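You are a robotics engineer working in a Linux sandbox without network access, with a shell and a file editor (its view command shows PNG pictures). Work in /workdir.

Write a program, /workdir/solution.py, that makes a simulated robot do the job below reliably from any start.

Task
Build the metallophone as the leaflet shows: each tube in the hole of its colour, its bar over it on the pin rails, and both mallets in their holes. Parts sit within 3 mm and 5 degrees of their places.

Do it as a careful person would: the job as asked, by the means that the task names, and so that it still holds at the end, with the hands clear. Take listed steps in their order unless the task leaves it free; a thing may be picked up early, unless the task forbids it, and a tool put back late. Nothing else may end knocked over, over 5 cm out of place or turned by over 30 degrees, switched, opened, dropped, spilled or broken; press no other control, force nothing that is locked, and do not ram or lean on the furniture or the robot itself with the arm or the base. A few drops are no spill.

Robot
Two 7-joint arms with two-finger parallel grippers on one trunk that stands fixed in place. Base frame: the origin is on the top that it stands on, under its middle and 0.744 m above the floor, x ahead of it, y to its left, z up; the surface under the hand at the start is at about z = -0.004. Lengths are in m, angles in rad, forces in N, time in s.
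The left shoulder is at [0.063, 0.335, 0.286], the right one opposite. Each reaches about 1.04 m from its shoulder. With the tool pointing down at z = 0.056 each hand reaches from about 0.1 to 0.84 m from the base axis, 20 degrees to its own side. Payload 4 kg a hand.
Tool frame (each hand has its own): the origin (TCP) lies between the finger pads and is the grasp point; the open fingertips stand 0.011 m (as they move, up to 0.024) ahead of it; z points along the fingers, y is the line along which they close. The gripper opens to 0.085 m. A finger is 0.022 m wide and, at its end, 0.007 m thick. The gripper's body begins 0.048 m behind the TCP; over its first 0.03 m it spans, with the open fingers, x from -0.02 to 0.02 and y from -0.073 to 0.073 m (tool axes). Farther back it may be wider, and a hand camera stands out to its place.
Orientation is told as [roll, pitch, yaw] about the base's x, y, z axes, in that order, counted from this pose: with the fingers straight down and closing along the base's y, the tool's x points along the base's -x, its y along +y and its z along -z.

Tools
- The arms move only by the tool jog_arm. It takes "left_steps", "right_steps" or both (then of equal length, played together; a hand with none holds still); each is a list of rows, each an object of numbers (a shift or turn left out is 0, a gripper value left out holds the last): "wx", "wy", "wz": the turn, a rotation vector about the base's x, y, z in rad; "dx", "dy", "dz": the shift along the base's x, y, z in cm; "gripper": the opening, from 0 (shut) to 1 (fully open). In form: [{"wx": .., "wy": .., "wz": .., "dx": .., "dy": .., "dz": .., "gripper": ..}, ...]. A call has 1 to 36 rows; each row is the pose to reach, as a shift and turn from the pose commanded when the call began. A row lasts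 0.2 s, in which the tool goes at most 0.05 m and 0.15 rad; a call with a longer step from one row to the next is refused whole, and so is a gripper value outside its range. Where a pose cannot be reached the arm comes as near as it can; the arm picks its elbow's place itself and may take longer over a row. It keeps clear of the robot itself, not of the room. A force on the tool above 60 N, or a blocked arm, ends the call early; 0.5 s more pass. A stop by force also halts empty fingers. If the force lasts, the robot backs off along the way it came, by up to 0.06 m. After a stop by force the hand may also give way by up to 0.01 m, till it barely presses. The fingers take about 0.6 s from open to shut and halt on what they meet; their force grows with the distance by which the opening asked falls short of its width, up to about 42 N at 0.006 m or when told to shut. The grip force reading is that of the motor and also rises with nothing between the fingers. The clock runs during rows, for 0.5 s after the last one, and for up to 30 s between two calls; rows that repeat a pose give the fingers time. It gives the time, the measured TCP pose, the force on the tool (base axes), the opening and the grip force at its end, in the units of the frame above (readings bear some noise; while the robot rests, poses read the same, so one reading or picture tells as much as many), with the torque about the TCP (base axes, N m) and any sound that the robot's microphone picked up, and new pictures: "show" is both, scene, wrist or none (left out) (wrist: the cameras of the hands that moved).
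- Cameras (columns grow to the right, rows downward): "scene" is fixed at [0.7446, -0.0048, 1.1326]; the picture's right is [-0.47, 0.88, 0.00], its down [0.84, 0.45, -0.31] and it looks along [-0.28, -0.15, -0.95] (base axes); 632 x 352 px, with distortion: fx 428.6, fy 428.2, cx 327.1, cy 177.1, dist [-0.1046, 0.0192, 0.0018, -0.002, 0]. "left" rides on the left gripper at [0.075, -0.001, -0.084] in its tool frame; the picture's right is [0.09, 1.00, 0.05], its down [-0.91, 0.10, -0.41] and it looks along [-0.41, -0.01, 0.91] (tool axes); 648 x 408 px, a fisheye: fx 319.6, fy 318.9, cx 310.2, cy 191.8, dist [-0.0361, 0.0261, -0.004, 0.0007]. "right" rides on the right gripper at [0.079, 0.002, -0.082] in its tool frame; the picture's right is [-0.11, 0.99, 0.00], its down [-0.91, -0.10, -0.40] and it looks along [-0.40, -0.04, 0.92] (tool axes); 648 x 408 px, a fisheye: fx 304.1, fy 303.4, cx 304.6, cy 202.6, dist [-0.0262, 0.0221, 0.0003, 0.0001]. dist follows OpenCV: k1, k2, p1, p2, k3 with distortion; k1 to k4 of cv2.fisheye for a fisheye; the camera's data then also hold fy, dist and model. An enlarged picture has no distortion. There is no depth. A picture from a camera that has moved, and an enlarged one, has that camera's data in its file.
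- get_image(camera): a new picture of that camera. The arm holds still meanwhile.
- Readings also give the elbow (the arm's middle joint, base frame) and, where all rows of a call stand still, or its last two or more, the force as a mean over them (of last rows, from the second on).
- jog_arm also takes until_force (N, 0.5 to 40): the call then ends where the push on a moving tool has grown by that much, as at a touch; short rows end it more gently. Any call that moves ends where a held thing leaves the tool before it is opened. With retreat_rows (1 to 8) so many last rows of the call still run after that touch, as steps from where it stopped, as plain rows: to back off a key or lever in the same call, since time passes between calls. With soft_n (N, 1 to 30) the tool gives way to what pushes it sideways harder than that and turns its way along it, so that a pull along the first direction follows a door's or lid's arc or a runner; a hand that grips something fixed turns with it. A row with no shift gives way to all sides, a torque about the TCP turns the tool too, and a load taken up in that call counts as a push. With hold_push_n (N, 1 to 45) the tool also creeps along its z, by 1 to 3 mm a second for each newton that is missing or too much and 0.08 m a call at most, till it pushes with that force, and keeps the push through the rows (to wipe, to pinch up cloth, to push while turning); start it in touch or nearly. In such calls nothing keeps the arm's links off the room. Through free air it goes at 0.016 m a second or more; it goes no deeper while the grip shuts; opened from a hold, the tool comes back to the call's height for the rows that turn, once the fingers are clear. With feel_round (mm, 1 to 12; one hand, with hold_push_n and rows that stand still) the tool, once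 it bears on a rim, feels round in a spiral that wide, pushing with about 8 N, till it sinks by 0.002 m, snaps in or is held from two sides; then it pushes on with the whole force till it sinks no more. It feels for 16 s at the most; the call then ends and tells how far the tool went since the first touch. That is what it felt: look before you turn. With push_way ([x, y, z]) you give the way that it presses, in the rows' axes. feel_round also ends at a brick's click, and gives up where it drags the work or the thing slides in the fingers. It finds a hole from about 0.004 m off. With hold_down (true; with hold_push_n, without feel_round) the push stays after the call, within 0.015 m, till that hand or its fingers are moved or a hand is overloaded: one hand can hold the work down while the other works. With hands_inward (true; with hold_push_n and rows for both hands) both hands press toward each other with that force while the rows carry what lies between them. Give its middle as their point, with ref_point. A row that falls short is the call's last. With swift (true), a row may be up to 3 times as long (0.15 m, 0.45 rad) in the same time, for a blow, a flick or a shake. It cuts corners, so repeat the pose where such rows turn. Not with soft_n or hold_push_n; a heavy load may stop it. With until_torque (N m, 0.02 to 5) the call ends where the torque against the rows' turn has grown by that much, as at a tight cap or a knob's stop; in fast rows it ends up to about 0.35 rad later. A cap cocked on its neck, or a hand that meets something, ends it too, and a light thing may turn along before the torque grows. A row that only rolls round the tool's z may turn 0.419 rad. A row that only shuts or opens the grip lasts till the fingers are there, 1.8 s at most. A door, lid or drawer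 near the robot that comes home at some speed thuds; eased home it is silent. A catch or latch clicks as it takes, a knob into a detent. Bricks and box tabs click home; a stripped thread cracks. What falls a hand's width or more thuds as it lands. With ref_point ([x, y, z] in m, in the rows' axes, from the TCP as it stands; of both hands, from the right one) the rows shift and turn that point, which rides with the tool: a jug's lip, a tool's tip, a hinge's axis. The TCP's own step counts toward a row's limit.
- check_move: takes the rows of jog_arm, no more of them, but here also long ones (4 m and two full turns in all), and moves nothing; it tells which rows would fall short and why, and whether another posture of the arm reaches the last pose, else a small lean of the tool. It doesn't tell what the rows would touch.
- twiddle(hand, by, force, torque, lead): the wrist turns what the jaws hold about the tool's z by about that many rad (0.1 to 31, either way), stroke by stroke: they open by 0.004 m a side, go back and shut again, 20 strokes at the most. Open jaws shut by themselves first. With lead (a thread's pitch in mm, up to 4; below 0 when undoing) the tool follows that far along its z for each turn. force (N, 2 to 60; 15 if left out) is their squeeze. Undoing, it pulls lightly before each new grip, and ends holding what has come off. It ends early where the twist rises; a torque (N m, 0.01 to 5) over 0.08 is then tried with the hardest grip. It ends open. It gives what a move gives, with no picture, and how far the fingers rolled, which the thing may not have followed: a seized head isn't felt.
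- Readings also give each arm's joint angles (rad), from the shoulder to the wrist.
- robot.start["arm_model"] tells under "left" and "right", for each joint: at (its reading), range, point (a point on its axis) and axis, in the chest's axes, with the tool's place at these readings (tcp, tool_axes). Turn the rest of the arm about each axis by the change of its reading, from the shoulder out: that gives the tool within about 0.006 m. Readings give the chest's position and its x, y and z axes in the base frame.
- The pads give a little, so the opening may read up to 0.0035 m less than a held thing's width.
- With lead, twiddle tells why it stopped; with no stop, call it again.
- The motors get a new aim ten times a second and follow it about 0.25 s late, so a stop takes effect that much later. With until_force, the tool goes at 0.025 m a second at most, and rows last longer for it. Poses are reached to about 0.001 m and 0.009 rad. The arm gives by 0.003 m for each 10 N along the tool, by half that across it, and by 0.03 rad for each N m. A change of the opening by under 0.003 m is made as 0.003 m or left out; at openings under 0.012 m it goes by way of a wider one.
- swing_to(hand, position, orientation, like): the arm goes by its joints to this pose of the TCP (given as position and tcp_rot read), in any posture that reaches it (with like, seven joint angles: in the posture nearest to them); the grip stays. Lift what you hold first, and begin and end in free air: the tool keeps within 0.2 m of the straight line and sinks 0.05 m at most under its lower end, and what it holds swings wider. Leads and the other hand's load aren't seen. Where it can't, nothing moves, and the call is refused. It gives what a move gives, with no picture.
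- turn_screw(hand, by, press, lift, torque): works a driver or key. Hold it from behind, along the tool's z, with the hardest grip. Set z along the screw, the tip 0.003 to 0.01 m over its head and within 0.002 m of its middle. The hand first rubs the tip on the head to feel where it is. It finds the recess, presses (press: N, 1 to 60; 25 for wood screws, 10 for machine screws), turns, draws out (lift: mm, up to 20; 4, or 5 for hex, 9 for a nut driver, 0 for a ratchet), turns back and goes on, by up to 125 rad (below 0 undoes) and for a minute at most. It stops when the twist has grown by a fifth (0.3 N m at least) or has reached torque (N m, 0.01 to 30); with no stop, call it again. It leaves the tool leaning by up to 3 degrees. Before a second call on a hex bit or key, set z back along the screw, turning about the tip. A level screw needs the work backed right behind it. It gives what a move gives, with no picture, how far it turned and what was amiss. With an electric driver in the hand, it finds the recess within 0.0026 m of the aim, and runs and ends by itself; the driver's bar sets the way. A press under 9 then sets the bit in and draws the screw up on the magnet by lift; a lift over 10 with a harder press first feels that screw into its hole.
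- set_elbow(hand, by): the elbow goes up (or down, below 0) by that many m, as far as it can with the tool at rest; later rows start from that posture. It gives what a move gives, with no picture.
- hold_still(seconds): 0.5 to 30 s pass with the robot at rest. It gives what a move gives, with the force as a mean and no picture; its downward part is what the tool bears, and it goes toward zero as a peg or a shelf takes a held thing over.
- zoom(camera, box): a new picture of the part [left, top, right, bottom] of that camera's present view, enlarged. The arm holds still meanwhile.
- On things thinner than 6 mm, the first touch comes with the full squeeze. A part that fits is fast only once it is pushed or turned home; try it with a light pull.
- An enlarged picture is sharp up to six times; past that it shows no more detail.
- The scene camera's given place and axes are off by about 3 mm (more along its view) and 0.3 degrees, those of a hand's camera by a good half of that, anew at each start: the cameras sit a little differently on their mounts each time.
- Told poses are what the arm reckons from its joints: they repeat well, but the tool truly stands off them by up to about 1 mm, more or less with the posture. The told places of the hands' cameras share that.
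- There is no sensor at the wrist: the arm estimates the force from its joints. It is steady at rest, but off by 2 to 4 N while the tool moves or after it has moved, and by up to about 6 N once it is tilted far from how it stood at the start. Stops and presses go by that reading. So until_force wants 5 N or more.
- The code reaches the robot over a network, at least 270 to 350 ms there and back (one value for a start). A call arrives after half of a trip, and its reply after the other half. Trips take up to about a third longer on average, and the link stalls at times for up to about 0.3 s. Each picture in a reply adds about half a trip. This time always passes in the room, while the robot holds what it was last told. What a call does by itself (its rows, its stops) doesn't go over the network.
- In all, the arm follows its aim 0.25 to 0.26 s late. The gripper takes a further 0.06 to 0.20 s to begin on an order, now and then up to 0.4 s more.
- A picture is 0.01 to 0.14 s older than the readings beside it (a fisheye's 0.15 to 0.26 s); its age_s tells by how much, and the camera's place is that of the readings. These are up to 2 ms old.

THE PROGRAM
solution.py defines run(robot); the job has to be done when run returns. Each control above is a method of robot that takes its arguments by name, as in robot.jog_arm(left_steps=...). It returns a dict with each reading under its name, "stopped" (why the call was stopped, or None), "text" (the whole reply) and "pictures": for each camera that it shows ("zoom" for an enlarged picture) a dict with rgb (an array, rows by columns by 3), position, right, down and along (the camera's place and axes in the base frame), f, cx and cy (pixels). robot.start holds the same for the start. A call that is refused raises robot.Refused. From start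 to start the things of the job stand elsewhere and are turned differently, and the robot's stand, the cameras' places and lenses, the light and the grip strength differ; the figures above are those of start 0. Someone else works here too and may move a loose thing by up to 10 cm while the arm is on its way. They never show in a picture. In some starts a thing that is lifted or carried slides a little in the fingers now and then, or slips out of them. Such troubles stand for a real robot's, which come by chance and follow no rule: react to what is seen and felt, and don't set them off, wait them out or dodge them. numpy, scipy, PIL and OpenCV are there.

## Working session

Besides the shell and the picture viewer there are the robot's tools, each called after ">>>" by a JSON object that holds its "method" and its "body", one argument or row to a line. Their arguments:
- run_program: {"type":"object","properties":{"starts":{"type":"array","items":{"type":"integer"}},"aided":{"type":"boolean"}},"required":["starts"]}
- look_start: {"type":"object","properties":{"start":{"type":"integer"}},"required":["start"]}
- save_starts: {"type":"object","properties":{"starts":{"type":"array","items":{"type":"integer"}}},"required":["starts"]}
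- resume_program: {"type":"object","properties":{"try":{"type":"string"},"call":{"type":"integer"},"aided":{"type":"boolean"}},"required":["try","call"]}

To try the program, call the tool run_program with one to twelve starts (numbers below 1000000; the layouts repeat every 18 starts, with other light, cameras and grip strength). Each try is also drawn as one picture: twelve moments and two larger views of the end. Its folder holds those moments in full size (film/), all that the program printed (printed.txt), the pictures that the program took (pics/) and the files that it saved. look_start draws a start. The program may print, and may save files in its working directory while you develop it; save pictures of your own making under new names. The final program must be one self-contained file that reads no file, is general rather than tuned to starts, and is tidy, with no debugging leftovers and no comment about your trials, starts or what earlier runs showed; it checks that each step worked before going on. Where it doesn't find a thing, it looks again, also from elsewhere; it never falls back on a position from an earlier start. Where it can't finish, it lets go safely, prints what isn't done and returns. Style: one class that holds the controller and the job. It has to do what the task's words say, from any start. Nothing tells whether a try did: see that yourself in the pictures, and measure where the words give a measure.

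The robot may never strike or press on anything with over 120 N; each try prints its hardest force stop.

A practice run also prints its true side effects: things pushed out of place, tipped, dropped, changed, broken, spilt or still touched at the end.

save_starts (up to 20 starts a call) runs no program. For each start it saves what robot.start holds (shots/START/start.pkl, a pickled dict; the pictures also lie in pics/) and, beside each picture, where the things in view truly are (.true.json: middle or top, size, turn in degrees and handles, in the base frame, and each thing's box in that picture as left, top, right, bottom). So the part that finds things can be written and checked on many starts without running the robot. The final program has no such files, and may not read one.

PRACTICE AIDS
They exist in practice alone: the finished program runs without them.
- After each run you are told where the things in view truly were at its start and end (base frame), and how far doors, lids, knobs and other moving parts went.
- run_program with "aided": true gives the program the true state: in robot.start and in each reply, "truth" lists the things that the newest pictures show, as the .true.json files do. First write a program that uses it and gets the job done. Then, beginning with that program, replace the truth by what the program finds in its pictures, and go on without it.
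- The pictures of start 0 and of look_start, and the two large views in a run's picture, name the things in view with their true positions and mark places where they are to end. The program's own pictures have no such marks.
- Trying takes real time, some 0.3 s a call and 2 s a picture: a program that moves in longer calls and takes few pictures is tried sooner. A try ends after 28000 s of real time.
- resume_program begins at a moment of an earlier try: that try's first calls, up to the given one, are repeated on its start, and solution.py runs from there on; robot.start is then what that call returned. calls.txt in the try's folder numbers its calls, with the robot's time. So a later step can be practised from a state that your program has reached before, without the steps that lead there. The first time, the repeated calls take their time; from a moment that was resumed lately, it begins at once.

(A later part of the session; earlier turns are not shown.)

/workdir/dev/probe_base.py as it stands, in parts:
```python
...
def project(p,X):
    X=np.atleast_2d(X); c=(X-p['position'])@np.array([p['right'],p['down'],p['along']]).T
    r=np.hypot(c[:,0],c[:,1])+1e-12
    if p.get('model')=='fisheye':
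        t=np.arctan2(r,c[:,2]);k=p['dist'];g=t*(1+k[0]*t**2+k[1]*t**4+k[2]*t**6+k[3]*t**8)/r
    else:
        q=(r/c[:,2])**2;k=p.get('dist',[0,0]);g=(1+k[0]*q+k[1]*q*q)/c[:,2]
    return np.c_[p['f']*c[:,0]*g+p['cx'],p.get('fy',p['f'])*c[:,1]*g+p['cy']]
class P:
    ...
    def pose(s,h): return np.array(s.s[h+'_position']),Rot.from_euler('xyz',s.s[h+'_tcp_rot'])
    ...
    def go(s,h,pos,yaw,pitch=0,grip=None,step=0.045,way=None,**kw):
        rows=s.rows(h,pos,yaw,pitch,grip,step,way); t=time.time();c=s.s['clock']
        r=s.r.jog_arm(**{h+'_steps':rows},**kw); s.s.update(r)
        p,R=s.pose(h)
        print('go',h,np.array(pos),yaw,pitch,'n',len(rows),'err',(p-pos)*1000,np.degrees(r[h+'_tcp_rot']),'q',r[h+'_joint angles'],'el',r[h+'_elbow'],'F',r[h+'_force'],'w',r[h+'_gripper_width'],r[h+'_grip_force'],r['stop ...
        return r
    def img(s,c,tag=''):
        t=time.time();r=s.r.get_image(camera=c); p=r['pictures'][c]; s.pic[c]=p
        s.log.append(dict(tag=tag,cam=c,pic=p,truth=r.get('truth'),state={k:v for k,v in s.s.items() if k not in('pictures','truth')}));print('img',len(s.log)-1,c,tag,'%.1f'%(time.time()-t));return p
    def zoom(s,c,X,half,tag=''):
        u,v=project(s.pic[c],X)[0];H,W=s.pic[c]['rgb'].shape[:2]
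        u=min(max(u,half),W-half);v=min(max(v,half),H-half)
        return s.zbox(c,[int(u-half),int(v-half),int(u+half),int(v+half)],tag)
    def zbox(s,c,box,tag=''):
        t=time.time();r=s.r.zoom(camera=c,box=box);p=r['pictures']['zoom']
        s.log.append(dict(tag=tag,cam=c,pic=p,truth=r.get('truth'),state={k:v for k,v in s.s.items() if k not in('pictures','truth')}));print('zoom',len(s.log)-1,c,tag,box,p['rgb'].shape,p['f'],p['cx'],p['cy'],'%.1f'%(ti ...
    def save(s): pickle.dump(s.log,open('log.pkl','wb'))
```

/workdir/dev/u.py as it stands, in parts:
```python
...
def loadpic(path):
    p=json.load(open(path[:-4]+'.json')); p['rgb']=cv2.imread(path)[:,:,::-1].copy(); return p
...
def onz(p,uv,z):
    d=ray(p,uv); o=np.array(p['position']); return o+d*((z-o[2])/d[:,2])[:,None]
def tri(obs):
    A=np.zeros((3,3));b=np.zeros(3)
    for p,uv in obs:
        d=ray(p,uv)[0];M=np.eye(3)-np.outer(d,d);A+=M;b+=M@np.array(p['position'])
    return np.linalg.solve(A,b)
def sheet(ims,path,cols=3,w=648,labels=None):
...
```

View /workdir/v/a.png

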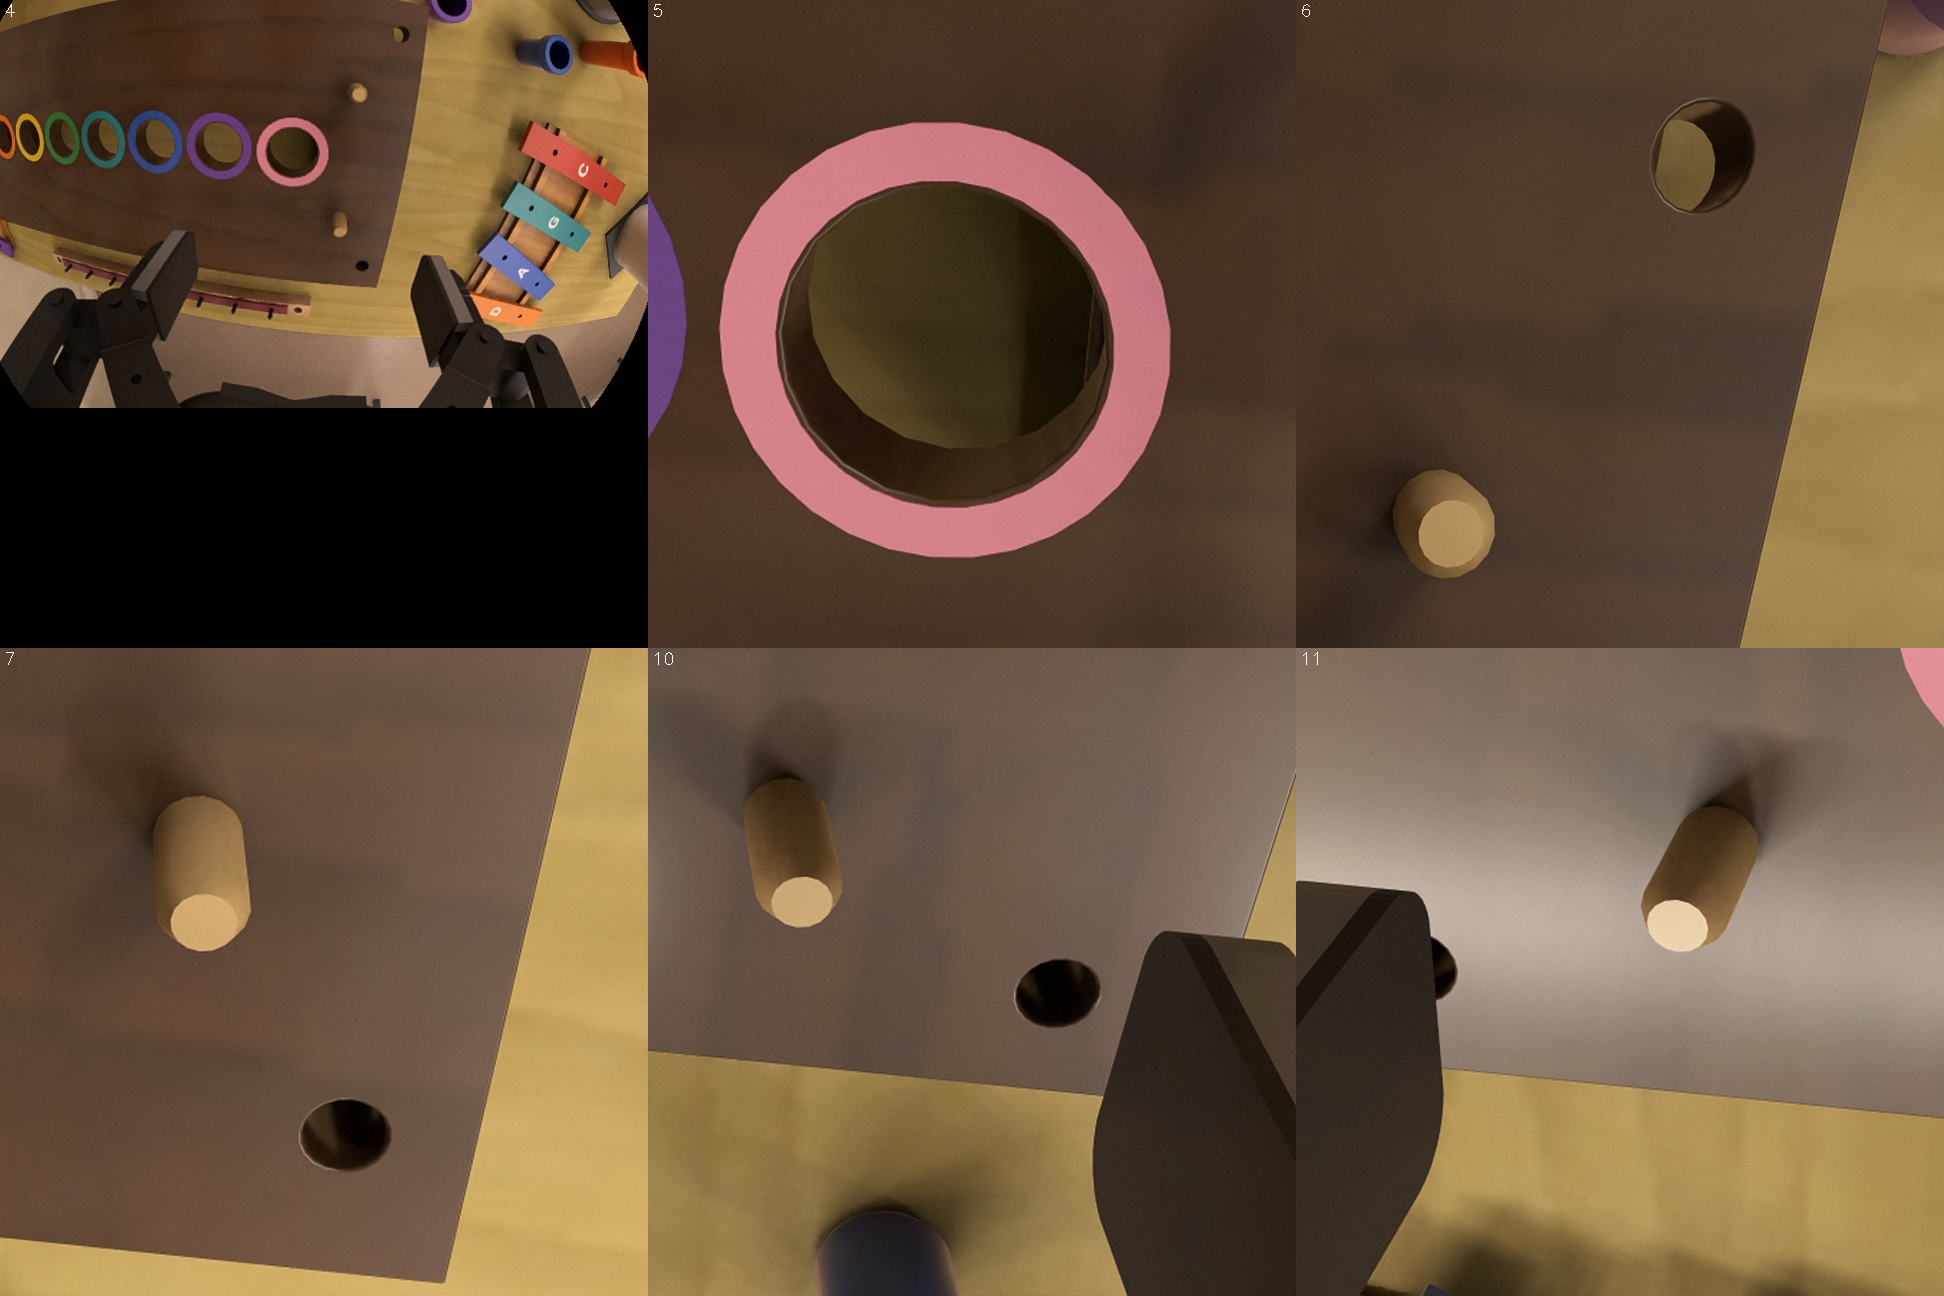

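View /workdir/v/b.png

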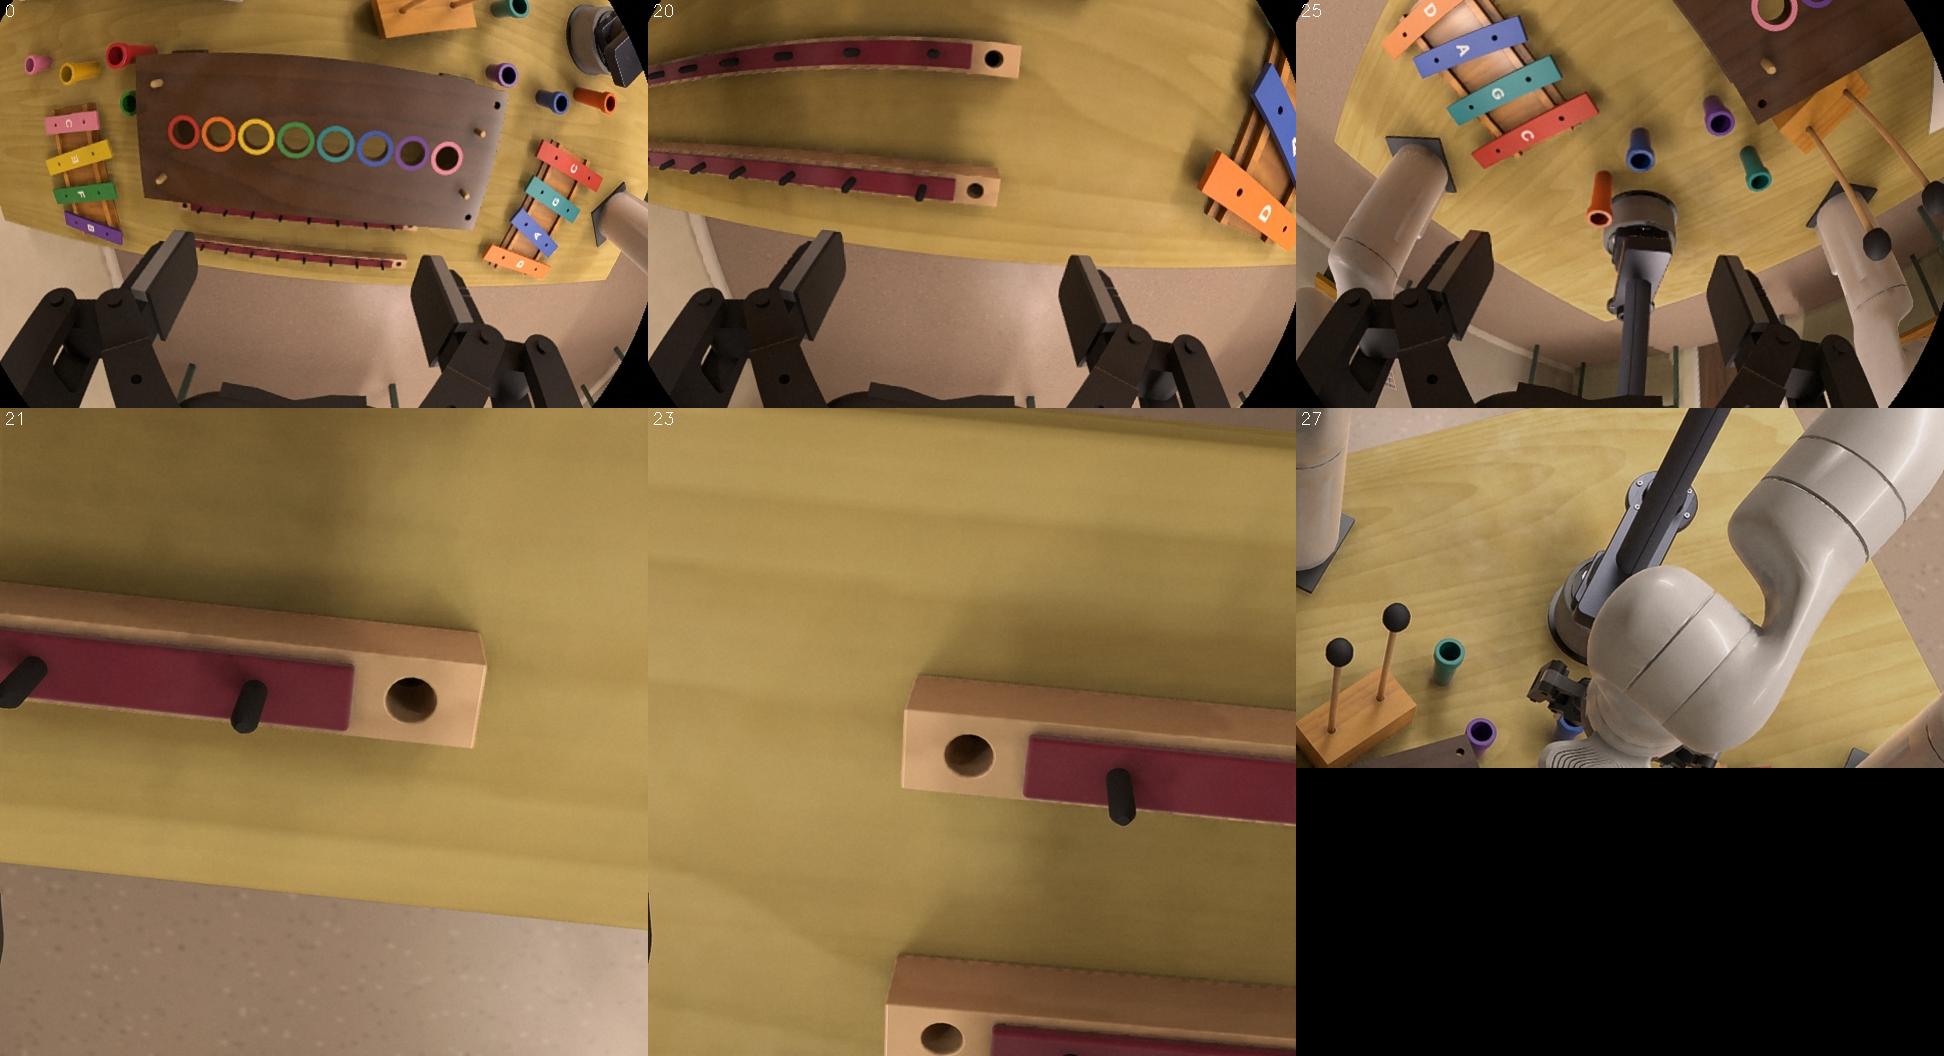

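```bash
cd /workdir/dev && python3 - <<'E'
from u import *
from probe_base import project
from scipy.optimize import least_squares
from scipy.spatial.transform import Rotation as Rot
from scipy import ndimage as ndi
L=pickle.load(open('../runs/003_start0/log.pkl','rb'))
def corr(p,x):
    R=np.array([p['right'],p['down'],p['along']]).T
    u,_,vt=np.linalg.svd(R);R=u@vt
    q=dict(p);q['position']=p['position']+R@x[:3];R2=R@Rot.from_rotvec(x[3:]).as_matrix()
    q['right'],q['down'],q['along']=R2.T;return q
th=np.linspace(0,2*np.pi,40,endpoint=False);circ=np.c_[np.cos(th),np.sin(th),0*th]
def pts(x,dr=0):
    a=np.array([np.cos(x[3]),np.sin(x[3]),0])
    return np.concatenate([x[:3]+a*(k-3.5)*x[4]+circ*(x[5]+dr) for k in range(8)])
x=np.r_[0.4147,-0.1412,0.097,np.radians(134.8),0.0371,0.0175,np.zeros(6)]
ids=[0,1,3,4,5,8,9,12,13,16,17]
for it,rng in enumerate([0.003,0.002,0.001,0.001]):
    obs=[]
    for i in ids:
        p=corr(L[i]['pic'],x[6:]);im=p['rgb'].astype(np.float32)
        d=np.linspace(-rng-0.001,rng+0.001,61)
        U=np.stack([project(p,pts(x,t)) for t in d],1).astype(np.float32)
        ok=(U[...,0].min(1)>2)&(U[...,1].min(1)>2)&(U[...,0].max(1)<im.shape[1]-3)&(U[...,1].max(1)<im.shape[0]-3)
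        S=cv2.remap(im,U[...,0],U[...,1],cv2.INTER_CUBIC)
        u=project(p,pts(x,-0.0022)).astype(np.float32);col=cv2.remap(im,u[:,None,0],u[:,None,1],cv2.INTER_LINEAR)[:,0].reshape(8,40,3)
        col=np.repeat(np.median(col,1),40,0)
        D=np.linalg.norm(S-col[:,None],axis=2);G=ndi.gaussian_filter1d(D,3,axis=1,order=1)
        j=G.argmax(1);k=np.arange(len(j));n=U[:,-1]-U[:,0];n/=np.linalg.norm(n,axis=1)[:,None]
        sc=np.linalg.norm(pts(x)-p['position'],axis=1)/p['f']*1000
        obs.append((i,ok,U[k,j],n,sc))
    def res(x): return [((project(corr(L[i]['pic'],x[6:]),pts(x))-u)*n).sum(1)[ok]*sc[ok] for i,ok,u,n,sc in obs]
    x=least_squares(lambda x:np.concatenate(res(x)+[x[6:9]/0.002,x[9:]/0.003]),x,loss='soft_l1',f_scale=0.1,x_scale=0.001).x
    print(x[:6],x[6:]*1000,[round(float(np.median(abs(r))),3) for r in res(x)])
P=lambda i:corr(L[i]['pic'],x[6:])
a=np.array([np.cos(x[3]),np.sin(x[3]),0]);b=np.array([-a[1],a[0],0]);F=np.array([a,b,[0,0,1]])
f=lambda X:(X-x[:3])@F.T*1000
print('pitch',x[4]*1000,x[5]*1000)
print('dowel top',f(tri([(P(6),(1451-1296,534)),(P(10),(801-648,901-648))])),f(tri([(P(7),(204,922-648)),(P(11),(1677-1296,925-648))])))
print('mallet hole',f(onz(P(6),[(1702-1296,155),(1650-1296,158),(1755-1296,152)],x[2])),f(onz(P(7),[(345,1135-648),(299,1136-648),(391,1134-648),(444,1283-648)],x[2])))
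print('ring',f(onz(P(5),[(720-648,325),(776-648,333),(781-648,333),(1113-648,342),(1170-648,343)],x[2])))
print('dowel',f(onz(P(6),[(1419-1296,534),(1484-1296,534)],x[2]+.016)),f(onz(P(7),[(153,835-648),(243,835-648)],x[2])))
print('corners',f(onz(P(0),[(136,56),(508,91),(474,229),(143,197)],x[2])))
print('red dowels',f(onz(P(0),[(154,83),(159,181)],x[2]+.016)))
A=tri([(P(21),(411,700-408)),(P(23),(969-648,756-408))]);print('railhole',A)
c1=tri([(P(21),(486,664-408)),(P(23),(902-648,787-408))]);c2=tri([(P(21),(473,747-408)),(P(23),(904-648,711-408))]);print(c1,c2,np.linalg.norm(c1-c2),np.linalg.norm((c1+c2)/2-A))
f1=tri([(P(21),(353,666-408)),(P(23),(1024-648,796-408))]);f2=tri([(P(21),(349,730-408)),(P(23),(1029-648,738-408))]);print('felt',f1,f2,np.linalg.norm(f1-f2),np.linalg.norm(((f1+f2)/2-A)[:2]))
pn=tri([(P(21),(244,724-408)),(P(23),(1123-648,817-408))]);print('pin',pn,np.linalg.norm((pn-A)[:2]))
h=onz(P(21),[(385,699-408),(437,702-408)],A[2]);print('hole d',np.linalg.norm(h[0]-h[1]))
h=onz(P(21),[(240,690-408),(267,694-408)],A[2]+.002);print('pin d',np.linalg.norm(h[0]-h[1]))
z=loadpic('../runs/002_start0/pics/007_zoom.png');h=onz(z,[((1033-948)/1.5,319/1.5),((1763-948)/1.5,93/1.5)],A[2]);print('span',np.linalg.norm(h[0]-h[1]))
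z=loadpic('../runs/002_start0/pics/009_zoom.png')
for u,v in [((1299,642),(1421,597)),((1313,763),(1462,677)),((1337,869),(1486,794)),((1375,959),(1516,939))]:
    h=onz(z,(np.array([u,v])-[948,527])/1.5,0.014);print('bar span',np.linalg.norm(h[0]-h[1]))
pickle.dump(x,open('x0.pkl','wb'))
ids=[14,15,18,19]
sheet([L[i]['pic']['rgb'] for i in ids],'../v/a.png',cols=4,w=324,labels=ids)
E
```

```text
[ 0.415  -0.1412  0.0936  2.35    0.037   0.017 ] [ 0.4265 -0.0578  2.1581  5.3681  0.8516  2.7758] [1.161, 1.095, 1.047, 1.033, 1.829, 2.166, 1.828, 1.685, 1.643, 1.277, 1.352]
[ 0.4157 -0.1429  0.0077  2.3496  0.0371  0.0173] [  6.7169 -36.708   79.9745   2.4439  -7.1436   3.0471] [0.594, 0.224, 0.209, 0.737, 0.412, 1.446, 1.056, 1.339, 1.469, 1.025, 1.329]
[ 0.4162 -0.1426  0.0602  2.3492  0.0371  0.0173] [  3.2118 -15.2514  33.9538   2.3549  -2.3883   4.3697] [0.472, 0.089, 0.104, 0.252, 0.255, 0.864, 0.59, 0.984, 1.0, 0.748, 0.683]
[ 0.4161 -0.1423  0.0876  2.3478  0.037   0.0173] [ 1.6346 -3.3501  9.5179  4.6214 -0.4708  5.8214] [0.531, 0.085, 0.084, 0.092, 0.236, 0.903, 0.634, 0.996, 0.956, 0.731, 0.755]
pitch 37.04022451605712 17.33355871647686
dowel top [157.5135  31.0123   6.5033] [157.4315 -37.7616   6.44  ]
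mallet hole [[173.5516  62.053   -0.    ]
 [169.4335  61.4892  -0.    ]
 [177.7323  62.6212  -0.    ]] [[173.4929 -61.8875  -0.    ]
 [169.3807 -62.5214  -0.    ]
 [177.5916 -61.2558  -0.    ]
 [185.3548 -77.6022  -0.    ]]
ring [[112.7914  -0.0181   0.    ]
 [117.0952  -0.2055   0.    ]
 [117.4777  -0.1657   0.    ]
 [142.7322   1.7486   0.    ]
 [147.0304   2.1173   0.    ]]
dowel [[153.557   32.2811  16.    ]
 [158.6777  32.7667  16.    ]] [[152.5392 -33.0735  -0.    ]
 [160.108  -32.1941  -0.    ]]
corners [[-185.3911   77.7115    0.    ]
 [ 183.559    78.9068    0.    ]
 [ 185.5631  -76.0262    0.    ]
 [-187.0081  -76.7829    0.    ]]
red dowels [[-153.9498   50.7667   16.    ]
 [-153.7268  -47.7121   16.    ]]
railhole [ 0.4553  0.093  -0.0041]
[ 0.4408  0.096  -0.0046] [ 0.4523  0.1074 -0.004 ] 0.016168068369960643 0.012334753998987898
felt [ 0.4585  0.0808 -0.002 ] [ 0.467   0.0897 -0.0017] 0.01224146025326514 0.010742262919319684
pin [0.4745 0.0733 0.0128] 0.027520143705204548
hole d 0.0093142362148406
pin d 0.004826748234563446
span 0.3180002239231849
bar span 0.06855191424767439
bar span 0.08851675063052748
bar span 0.08451851515281628
bar span 0.07270935758587513
```

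View /workdir/v/a.png

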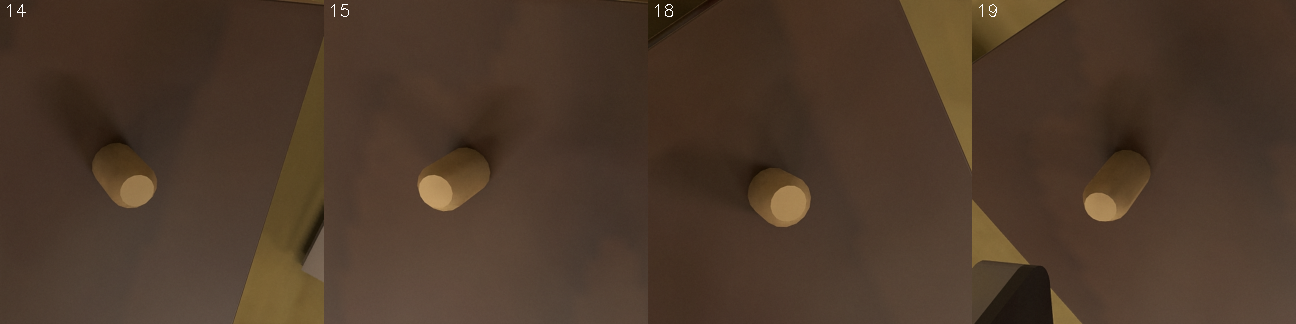

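```bash
cd /workdir/dev && python3 - <<'E'
from u import *
from probe_base import project
L=pickle.load(open('../runs/003_start0/log.pkl','rb'))
th=np.linspace(0,2*np.pi,40,endpoint=False);circ=np.c_[np.cos(th),np.sin(th),0*th]
def pts(x,dr=0):
    a=np.array([np.cos(x[3]),np.sin(x[3]),0])
    return np.concatenate([x[:3]+a*(k-3.5)*x[4]+circ*(x[5]+dr) for k in range(8)])
x=np.r_[0.4147,-0.1412,0.097,np.radians(134.8),0.0371,0.0175,np.zeros(6)]
ids=[0,4,8,12]
ims=[]
for i in ids:
    p=L[i]['pic'];im=cv2.resize(p['rgb'],None,fx=1.4,fy=1.4)
    print(i,p['position'],L[i]['state']['left_position'],L[i+1]['pic']['position'])
    for u in project(p,pts(x)): cv2.circle(im,tuple(((u+.5)*1.4-.5).round().astype(int)),0,(255,255,255),-1)
    ims.append(im)
sheet(ims,'../v/a.png',cols=2,w=ims[0].shape[1],labels=ids)
E
```

```text
0 [ 0.3627 -0.1964  0.3821] [0.4144, -0.1419, 0.2966] [ 0.3627 -0.1961  0.3822]
4 [ 0.2849 -0.0746  0.2426] [0.3372, -0.0198, 0.1577] [ 0.285  -0.0748  0.2425]
8 [ 0.3722 -0.0942  0.2408] [0.3163, -0.0423, 0.1561] [ 0.3721 -0.0942  0.2407]
12 [ 0.5577 -0.2816  0.2423] [0.5029, -0.2299, 0.1567] [ 0.5577 -0.2816  0.2424]
```

View /workdir/v/a.png

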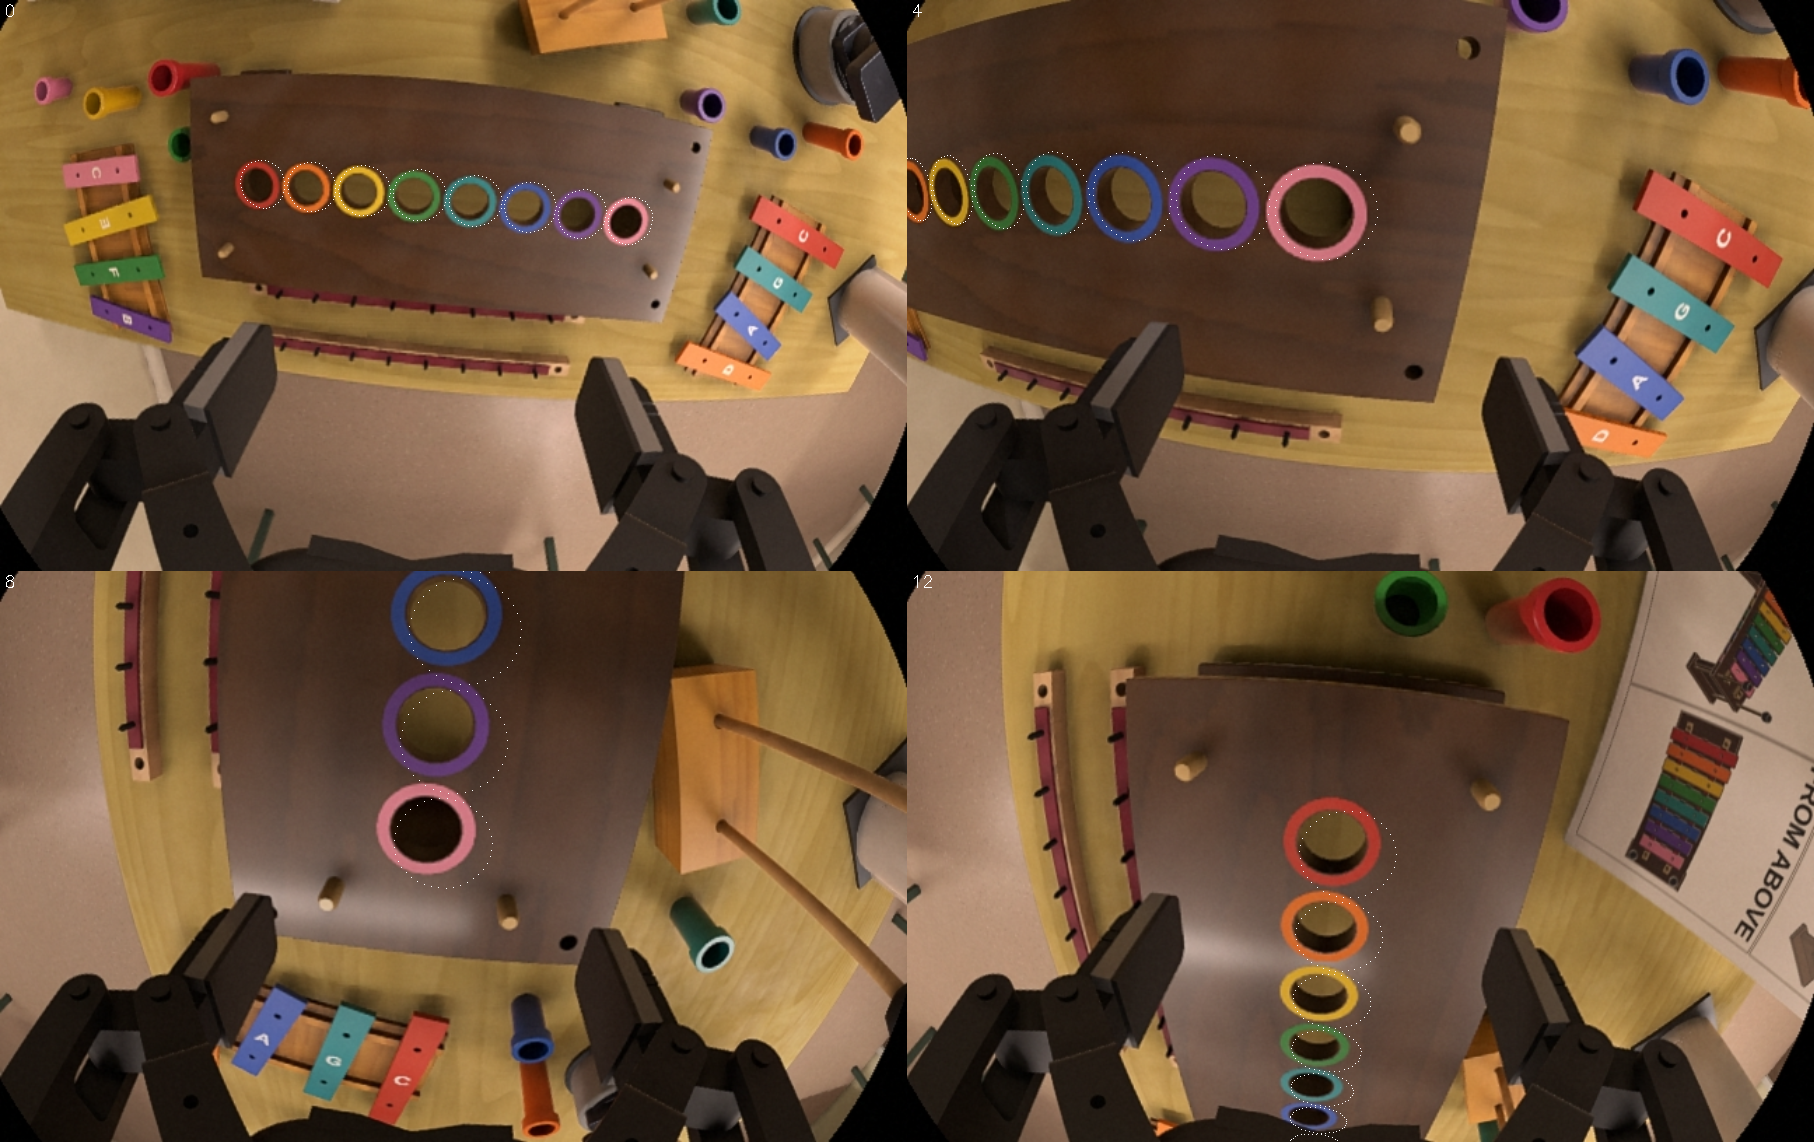

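```bash
cd /workdir && cat dev/probe_base.py - > solution.py <<'E'
def run(robot):
    s=P(robot)
    try:
        C=np.array([0.4147,-0.1412,0.095]);a=np.array([-0.7046,0.7096,0]);b=np.array([-0.7096,-0.7046,0]);Z=np.array([0,0,1.])
        # right gripper seen by the left camera
        s.go('left',[0.45,0.05,0.40],90)
        s.go('right',[0.45,-0.27,0.30],90)
        s.go('left',[0.45,0.05,0.40],270,way=1)
        s.go('left',[0.45,-0.02,0.45],270,-65)
        for g in [1,0.55,0.33,0.18]:
            s.go('right',[0.45,-0.27,0.30],90,grip=g)
            s.img('left','grip'); s.zoom('left',[0.45,-0.27,0.36],80,'grip')
        s.go('right',[0.45,-0.27,0.30],180,grip=0.33)
        s.img('left','grip'); s.zoom('left',[0.45,-0.27,0.42],130,'grip')
        s.go('right',[0.45,-0.27,0.40],90,grip=1)
        s.go('right',[0.3,-0.6,0.42],90)
        s.go('left',[0.40,0.05,0.36],270,0)
        robot.set_elbow(hand='left',by=0.2)
        # frame end from the side, mallets
        s.go('left',C+a*0.33+Z*0.2,315,-30)
        s.img('left','mallet'); s.zoom('left',[0.27,-0.19,0.11],80,'mallet')
        s.go('left',C+a*0.33+Z*0.07,315,-30)
        s.img('left','side'); s.zoom('left',C+a*0.17-Z*0.05,110,'side'); s.zoom('left',[0.27,-0.19,0.11],100,'mallet'); s.zoom('left',[0.195,-0.054,0.02],50,'tube')
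        s.go('left',C+a*0.2-b*0.2+Z*0.07,225,-30)
        s.go('left',C+a*0.2-b*0.2-Z*0.0,225,-40)
        s.img('left','side'); s.zoom('left',C+a*0.15-Z*0.05,100,'side')
        s.go('left',C+a*0.2-b*0.2+Z*0.07,225,0)
        # bar
        B=np.array([0.246,0.211,0.011])
        s.go('left',B+Z*0.09,107,grip=0.55)
        s.img('left','bar');s.zoom('left',B,130,'bar')
        print('small moves')
        for d in [(0.3,0,0),(0.3,0,0),(0.3,0,0),(0.3,0,0),(0.3,0,0),(-0.5,0,0),(-0.5,0,0),(-0.5,0,0),(0,0.5,0),(0,0.5,0),(0,0.5,0),(0,-1,0),(0,0,-3),(0,0,-3),(0.5,0,-3),(-0.5,0,-3),(0,0.5,-3),(0,-0.5,-3),(0,0,0),(0,0,0)]:
            p0=s.pose('left')[0]
            r=robot.jog_arm(left_steps=[dict(dx=d[0]/10,dy=d[1]/10,dz=d[2]/10)]);s.s.update(r)
            print(d,(s.pose('left')[0]-p0)*1000,r['left_tcp_rot'])
        s.go('left',B+Z*0.019,107)
        s.go('left',B+Z*0.019,107,grip=0)
        s.img('left','bar held');s.zbox('left',[170,100,470,400],'bar held')
        s.go('left',B+Z*0.06,107)
        s.img('left','bar held');s.zbox('left',[170,100,470,400],'bar held')
        r=s.go('left',B+Z*0.01,107,until_force=6,step=0.003);print(r['text'])
        r=robot.jog_arm(left_steps=[dict(gripper=0.55)]);s.s.update(r);print(r['left_position'],r['left_force'])
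        s.go('left',B+Z*0.15,107)
        T=np.array([0.142,0.019,0.045])
        s.go('left',T+Z*0.11,170);s.go('left',T+Z*0.07,170)
        s.img('left','tube');s.zoom('left',T,70,'tube')
        s.go('left',T+Z*0.012,170); s.go('left',T+Z*0.012,170,grip=0)
        s.go('left',T+Z*0.16,170)
        H=C+a*1.5*0.037
        s.go('left',H+Z*0.11,135); s.go('left',H+Z*0.07,135)
        s.img('left','tube held');s.zbox('left',[210,120,430,340],'tube held')
    finally:
        s.save()
E
```

```text
(no output)
```

>>> {"method": "run_program", "body": {
  "starts": [0],
  "aided": true
}}

```text
start 0: the program ran to its end; ended at 107 s after 80 calls; force stops 0; side effects: none; picture: runs/004_start0/film.png
truly, at the start (base frame, m): red resonator tube middle [0.521, -0.355, 0.037], turned 132.0 degrees; red tone bar middle [0.139, 0.148, 0.011], turned -147.0 degrees; orange resonator tube middle [0.072, 0.057, 0.032], turned 102.0 degrees; orange tone bar middle [0.292, 0.245, 0.011], turned -150.0 degrees; yellow resonator tube middle [0.601, -0.414, 0.028], turned 108.0 degrees; yellow tone bar middle [0.731, -0.352, 0.011], turned -120.0 degrees; green resonator tube middle [0.559, -0.311, 0.026], turned 99.0 degrees; green tone bar middle [0.774, -0.309, 0.011], turned 55.0 degrees; teal resonator tube middle [0.137, -0.118, 0.023], turned 106.0 degrees; teal tone bar middle [0.192, 0.177, 0.011], turned -153.0 degrees; blue resonator tube middle [0.142, 0.019, 0.02], turned 104.0 degrees; blue tone bar middle [0.246, 0.211, 0.011], turned -163.0 degrees; purple resonator tube middle [0.195, -0.054, 0.017], turned 119.0 degrees; purple tone bar middle [0.816, -0.261, 0.011], turned 36.0 degrees; pink resonator tube middle [0.666,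 -0.508, 0.016], turned 125.0 degrees; pink tone bar middle [0.692, -0.394, 0.011], turned 49.0 degrees
truly, at the end (base frame, m): red resonator tube middle [0.521, -0.355, 0.037], turned 132.0 degrees; red tone bar middle [0.139, 0.148, 0.011], turned -147.0 degrees; orange resonator tube middle [0.072, 0.057, 0.032], turned 102.0 degrees; orange tone bar middle [0.292, 0.245, 0.011], turned -150.0 degrees; yellow resonator tube middle [0.601, -0.414, 0.028], turned 108.0 degrees; yellow tone bar middle [0.731, -0.352, 0.011], turned -120.0 degrees; green resonator tube middle [0.559, -0.311, 0.026], turned 99.0 degrees; green tone bar middle [0.774, -0.309, 0.011], turned 55.0 degrees; teal resonator tube middle [0.137, -0.118, 0.023], turned 106.0 degrees; teal tone bar middle [0.192, 0.177, 0.011], turned -153.0 degrees; blue resonator tube middle [0.131, 0.061, 0.01], turned 168.0 degrees; blue tone bar middle [0.246, 0.211, 0.011], turned -163.0 degrees; purple resonator tube middle [0.195, -0.054, 0.017], turned 119.0 degrees; purple tone bar middle [0.816, -0.261, 0.011], turned 36.0 degrees; pink resonator tube middle [0.666, -0.508, 0.016], turned 125.0 degrees; pink tone bar middle [0.692, -0.394, 0.011], turned 49.0 degrees
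right_torque: [0.4, 0.21, -0.28]
right_gripper_width: 0.085
right_grip_force: 0.1
right_joint angles: [0.159, 0.222, 1.306, 1.395, -0.213, 1.693, -0.45]
right_elbow: [0.1591, -0.3239, 0.6949]
left joints allow a turn about the tool's z of: [4.014, -2.443]
chest position: [-0.0001, 0.0, 0.2857]
chest axes: [[1.0, 0.0, 0.0], [0.0, 1.0, 0.0], [0.0, 0.0, 1.0]]
[0.2482, 0.2102, 0.0448] [0.2, -0.6, 1.5]
go left [0.246 0.211 0.161] 107 0 n 3 err [-0.5 -0.2  0.3] [  0.      -0.1719 106.7993] q [-0.485, 0.93, -1.901, 2.361, 0.895, 1.33, -0.621] el [0.3491, 0.498, 0.5421] F [1.2, -0.1, -0.2] w 0.0472 0.1 None sim 1.4 real 0.9
go left [0.142 0.019 0.155] 170 0 n 8 err [-0.4  0.3  0.1] [ -0.4011  -0.1146 170.1685] q [0.44, 0.569, -1.23, 2.098, 0.668, 0.96, -1.873] el [0.265, 0.244, 0.643] F [1.2, 0.5, 0.1] w 0.0472 0.0 None sim 2.5 real 1.4
go left [0.142 0.019 0.115] 170 0 n 1 err [-0.5 -0.3  0.2] [  0.2292   0.1146 170.1112] q [0.518, 0.628, -1.127, 2.166, 0.791, 0.846, -1.976] el [0.2751, 0.2171, 0.629] F [0.0, -0.1, 1.5] w 0.0472 0.1 None sim 1.0 real 0.9
img 24 left tube 1.0
zoom 25 left tube [243, 133, 383, 273] (648, 648, 3) 1417.8 310.2 270.0 1.0
go left [0.142 0.019 0.057] 170 0 n 2 err [ 0.6  0.7 -0.4] [ -0.2292  -0.1146 169.9966] q [0.658, 0.721, -0.927, 2.225, 0.974, 0.691, -2.119] el [0.281, 0.1692, 0.6049] F [0.8, 1.0, 1.8] w 0.0472 0.0 None sim 2.4 real 0.9
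go left [0.142 0.019 0.057] 170 0 n 1 err [ 0.6 -0.5 -0.1] [  0.2865   0.4011 169.9966] q [0.667, 0.712, -0.92, 2.232, 0.986, 0.679, -2.135] el [0.2781, 0.169, 0.6081] F [-0.2, 0.0, -0.2] w 0.0296 42.2 None sim 1.5 real 1.2
go left [0.142 0.019 0.205] 170 0 n 4 err [-0.2  0.4 -0.1] [  0.1146  -0.5157 170.1112] q [0.321, 0.496, -1.356, 2.014, 0.545, 1.08, -1.754] el [0.248, 0.2789, 0.6591] F [1.0, 0.7, -0.5] w 0.0 33.5 stopped in row 4 (left hand): the held thing left the tool; the commanded pose is now the measured one sim 1.7 real 1.6
go left [ 0.3756 -0.1018  0.205 ] 135 0 n 6 err [ 0.8053  0.1172 -0.5   ] [ -0.1146   0.1146 135.1034] q [0.386, 0.948, -1.262, 1.307, 0.892, 1.484, -0.778] el [0.3769, 0.2121, 0.5358] F [0.2, -0.7, 0.2] w 0.0 34.2 None sim 2.2 real 1.9
go left [ 0.3756 -0.1018  0.165 ] 135 0 n 1 err [-1.3947 -0.0828  0.6   ] [ -0.1146   0.     135.0462] q [0.386, 0.984, -1.222, 1.372, 0.918, 1.4, -0.808] el [0.3849, 0.208, 0.524] F [1.4, 0.1, 0.1] w 0.0 33.4 None sim 1.1 real 0.9
img 26 left tube held 1.2
zoom 27 left tube held [210, 120, 430, 340] (648, 648, 3) 823.2 292.2 203.0 1.0
```

```bash
cd /workdir && grep -av "^img\|^go" runs/004*/printed.txt | cut -c1-150; cd dev; python3 - <<'E'
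from u import *
L=pickle.load(open('../runs/004_start0/log.pkl','rb'))
ids=[1,3,5,9,11,13]
sheet([L[i]['pic']['rgb'] for i in ids],'../v/a.png',labels=ids)
ids=[15,17,19,23,25,27]
sheet([L[i]['pic']['rgb'] for i in ids],'../v/b.png',labels=ids)
E
```

```text
zoom 1 left grip [239, 66, 399, 226] (648, 648, 3) 1187.9 286.4 514.4 1.3
zoom 3 left grip [239, 66, 399, 226] (648, 648, 3) 1187.9 286.4 514.4 1.2
zoom 5 left grip [239, 66, 399, 226] (648, 648, 3) 1187.9 286.4 514.4 1.1
zoom 7 left grip [239, 66, 399, 226] (648, 648, 3) 1187.9 286.4 514.4 1.1
zoom 9 left grip [184, 69, 444, 329] (648, 648, 3) 692.6 313.0 303.4 1.3
zoom 11 left mallet [132, 128, 292, 288] (648, 648, 3) 1082.4 709.7 256.4 1.1
zoom 13 left side [204, 73, 424, 293] (648, 648, 3) 851.2 311.7 352.2 1.1
zoom 14 left mallet [97, 162, 297, 362] (648, 648, 3) 738.9 678.6 93.9 1.0
zoom 15 left tube [177, 77, 277, 177] (648, 648, 3) 1775.3 833.5 725.2 0.9
zoom 17 left side [216, 92, 416, 292] (648, 648, 3) 953.6 303.6 323.2 0.9
zoom 19 left bar [185, 57, 445, 317] (648, 648, 3) 692.6 310.2 337.5 0.9
small moves
(0.3, 0, 0) [ 0.8  0.5 -0.2] [0.004, 0.004, 1.873]
(0.3, 0, 0) [0. 0. 0.] [0.004, 0.004, 1.873]
(0.3, 0, 0) [0. 0. 0.] [0.004, 0.004, 1.873]
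(0.3, 0, 0) [ 0.9 -0.1 -0.3] [0.004, 0.004, 1.873]
(0.3, 0, 0) [0.1 0.  0.1] [0.004, 0.004, 1.873]
(-0.5, 0, 0) [-0.1  0.   0. ] [0.004, 0.004, 1.873]
(-0.5, 0, 0) [-0.7 -0.8  0.1] [0.004, 0.004, 1.873]
(-0.5, 0, 0) [0. 0. 0.] [0.004, 0.004, 1.873]
(0, 0.5, 0) [-0.7  1.  -0.1] [0.004, 0.004, 1.873]
(0, 0.5, 0) [0.1 0.  0. ] [0.004, 0.004, 1.873]
(0, 0.5, 0) [0.4 1.7 0.2] [0.004, 0.004, 1.873]
(0, -1, 0) [-0.6 -1.5 -0.2] [0.004, 0.004, 1.873]
(0, 0, -3) [ 0.6  0.  -2.8] [0.004, 0.004, 1.873]
(0, 0, -3) [ 0.1 -0.2 -2.5] [0.004, 0.004, 1.873]
(0.5, 0, -3) [ 0.3  0.  -3.5] [0.004, 0.004, 1.873]
(-0.5, 0, -3) [-1.3  0.4 -2.5] [0.004, 0.004, 1.873]
(0, 0.5, -3) [ 0.4  0.1 -3.7] [0.006, 0.004, 1.873]
(0, -0.5, -3) [ 0.3  0.  -2.6] [0.004, 0.004, 1.873]
(0, 0, 0) [ 0.1 -0.1  0.2] [0.004, 0.004, 1.873]
(0, 0, 0) [0. 0. 0.] [0.004, 0.004, 1.873]
zoom 21 left bar held [170, 100, 470, 400] (648, 648, 3) 522.3 298.1 181.3 1.1
zoom 23 left bar held [170, 100, 470, 400] (648, 648, 3) 522.3 298.1 181.3 1.1
clock: 90.2
left_position: [0.248, 0.2098, 0.0447]
left_tcp_rot: [0.0, 0.0, 1.864]
left_force: [0.3, 0.7, 0.3]
left_torque: [-0.11, 0.09, 0.13]
left_gripper_width: 0.0
left_grip_force: 33.2
left_joint angles: [-0.281, 1.133, -1.497, 2.536, 1.367, 1.175, -0.918]
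left_elbow: [0.4199, 0.4459, 0.47]
left hand out of reach, approached as far as the arm can: row 10 (row 10: joint 4 at its end (1 is at the shoulder); short by 0.004 m and 0.0 rad)
right_position: [0.3001, -0.6005, 0.4202]
right_tcp_rot: [0.005, -0.005, 1.574]
right_force: [1.2, -1.8, -0.1]
right_torque: [0.4, 0.21, -0.28]
right_gripper_width: 0.085
right_grip_force: 0.1
right_joint angles: [0.159, 0.222, 1.306, 1.395, -0.213, 1.693, -0.45]
right_elbow: [0.1591, -0.3239, 0.6949]
left joints allow a turn about the tool's z of: [4.014, -2.443]
chest position: [-0.0001, 0.0, 0.2857]
chest axes: [[1.0, 0.0, 0.0], [0.0, 1.0, 0.0], [0.0, 0.0, 1.0]]
[0.2482, 0.2102, 0.0448] [0.2, -0.6, 1.5]
zoom 25 left tube [243, 133, 383, 273] (648, 648, 3) 1417.8 310.2 270.0 1.0
zoom 27 left tube held [210, 120, 430, 340] (648, 648, 3) 823.2 292.2 203.0 1.0
```

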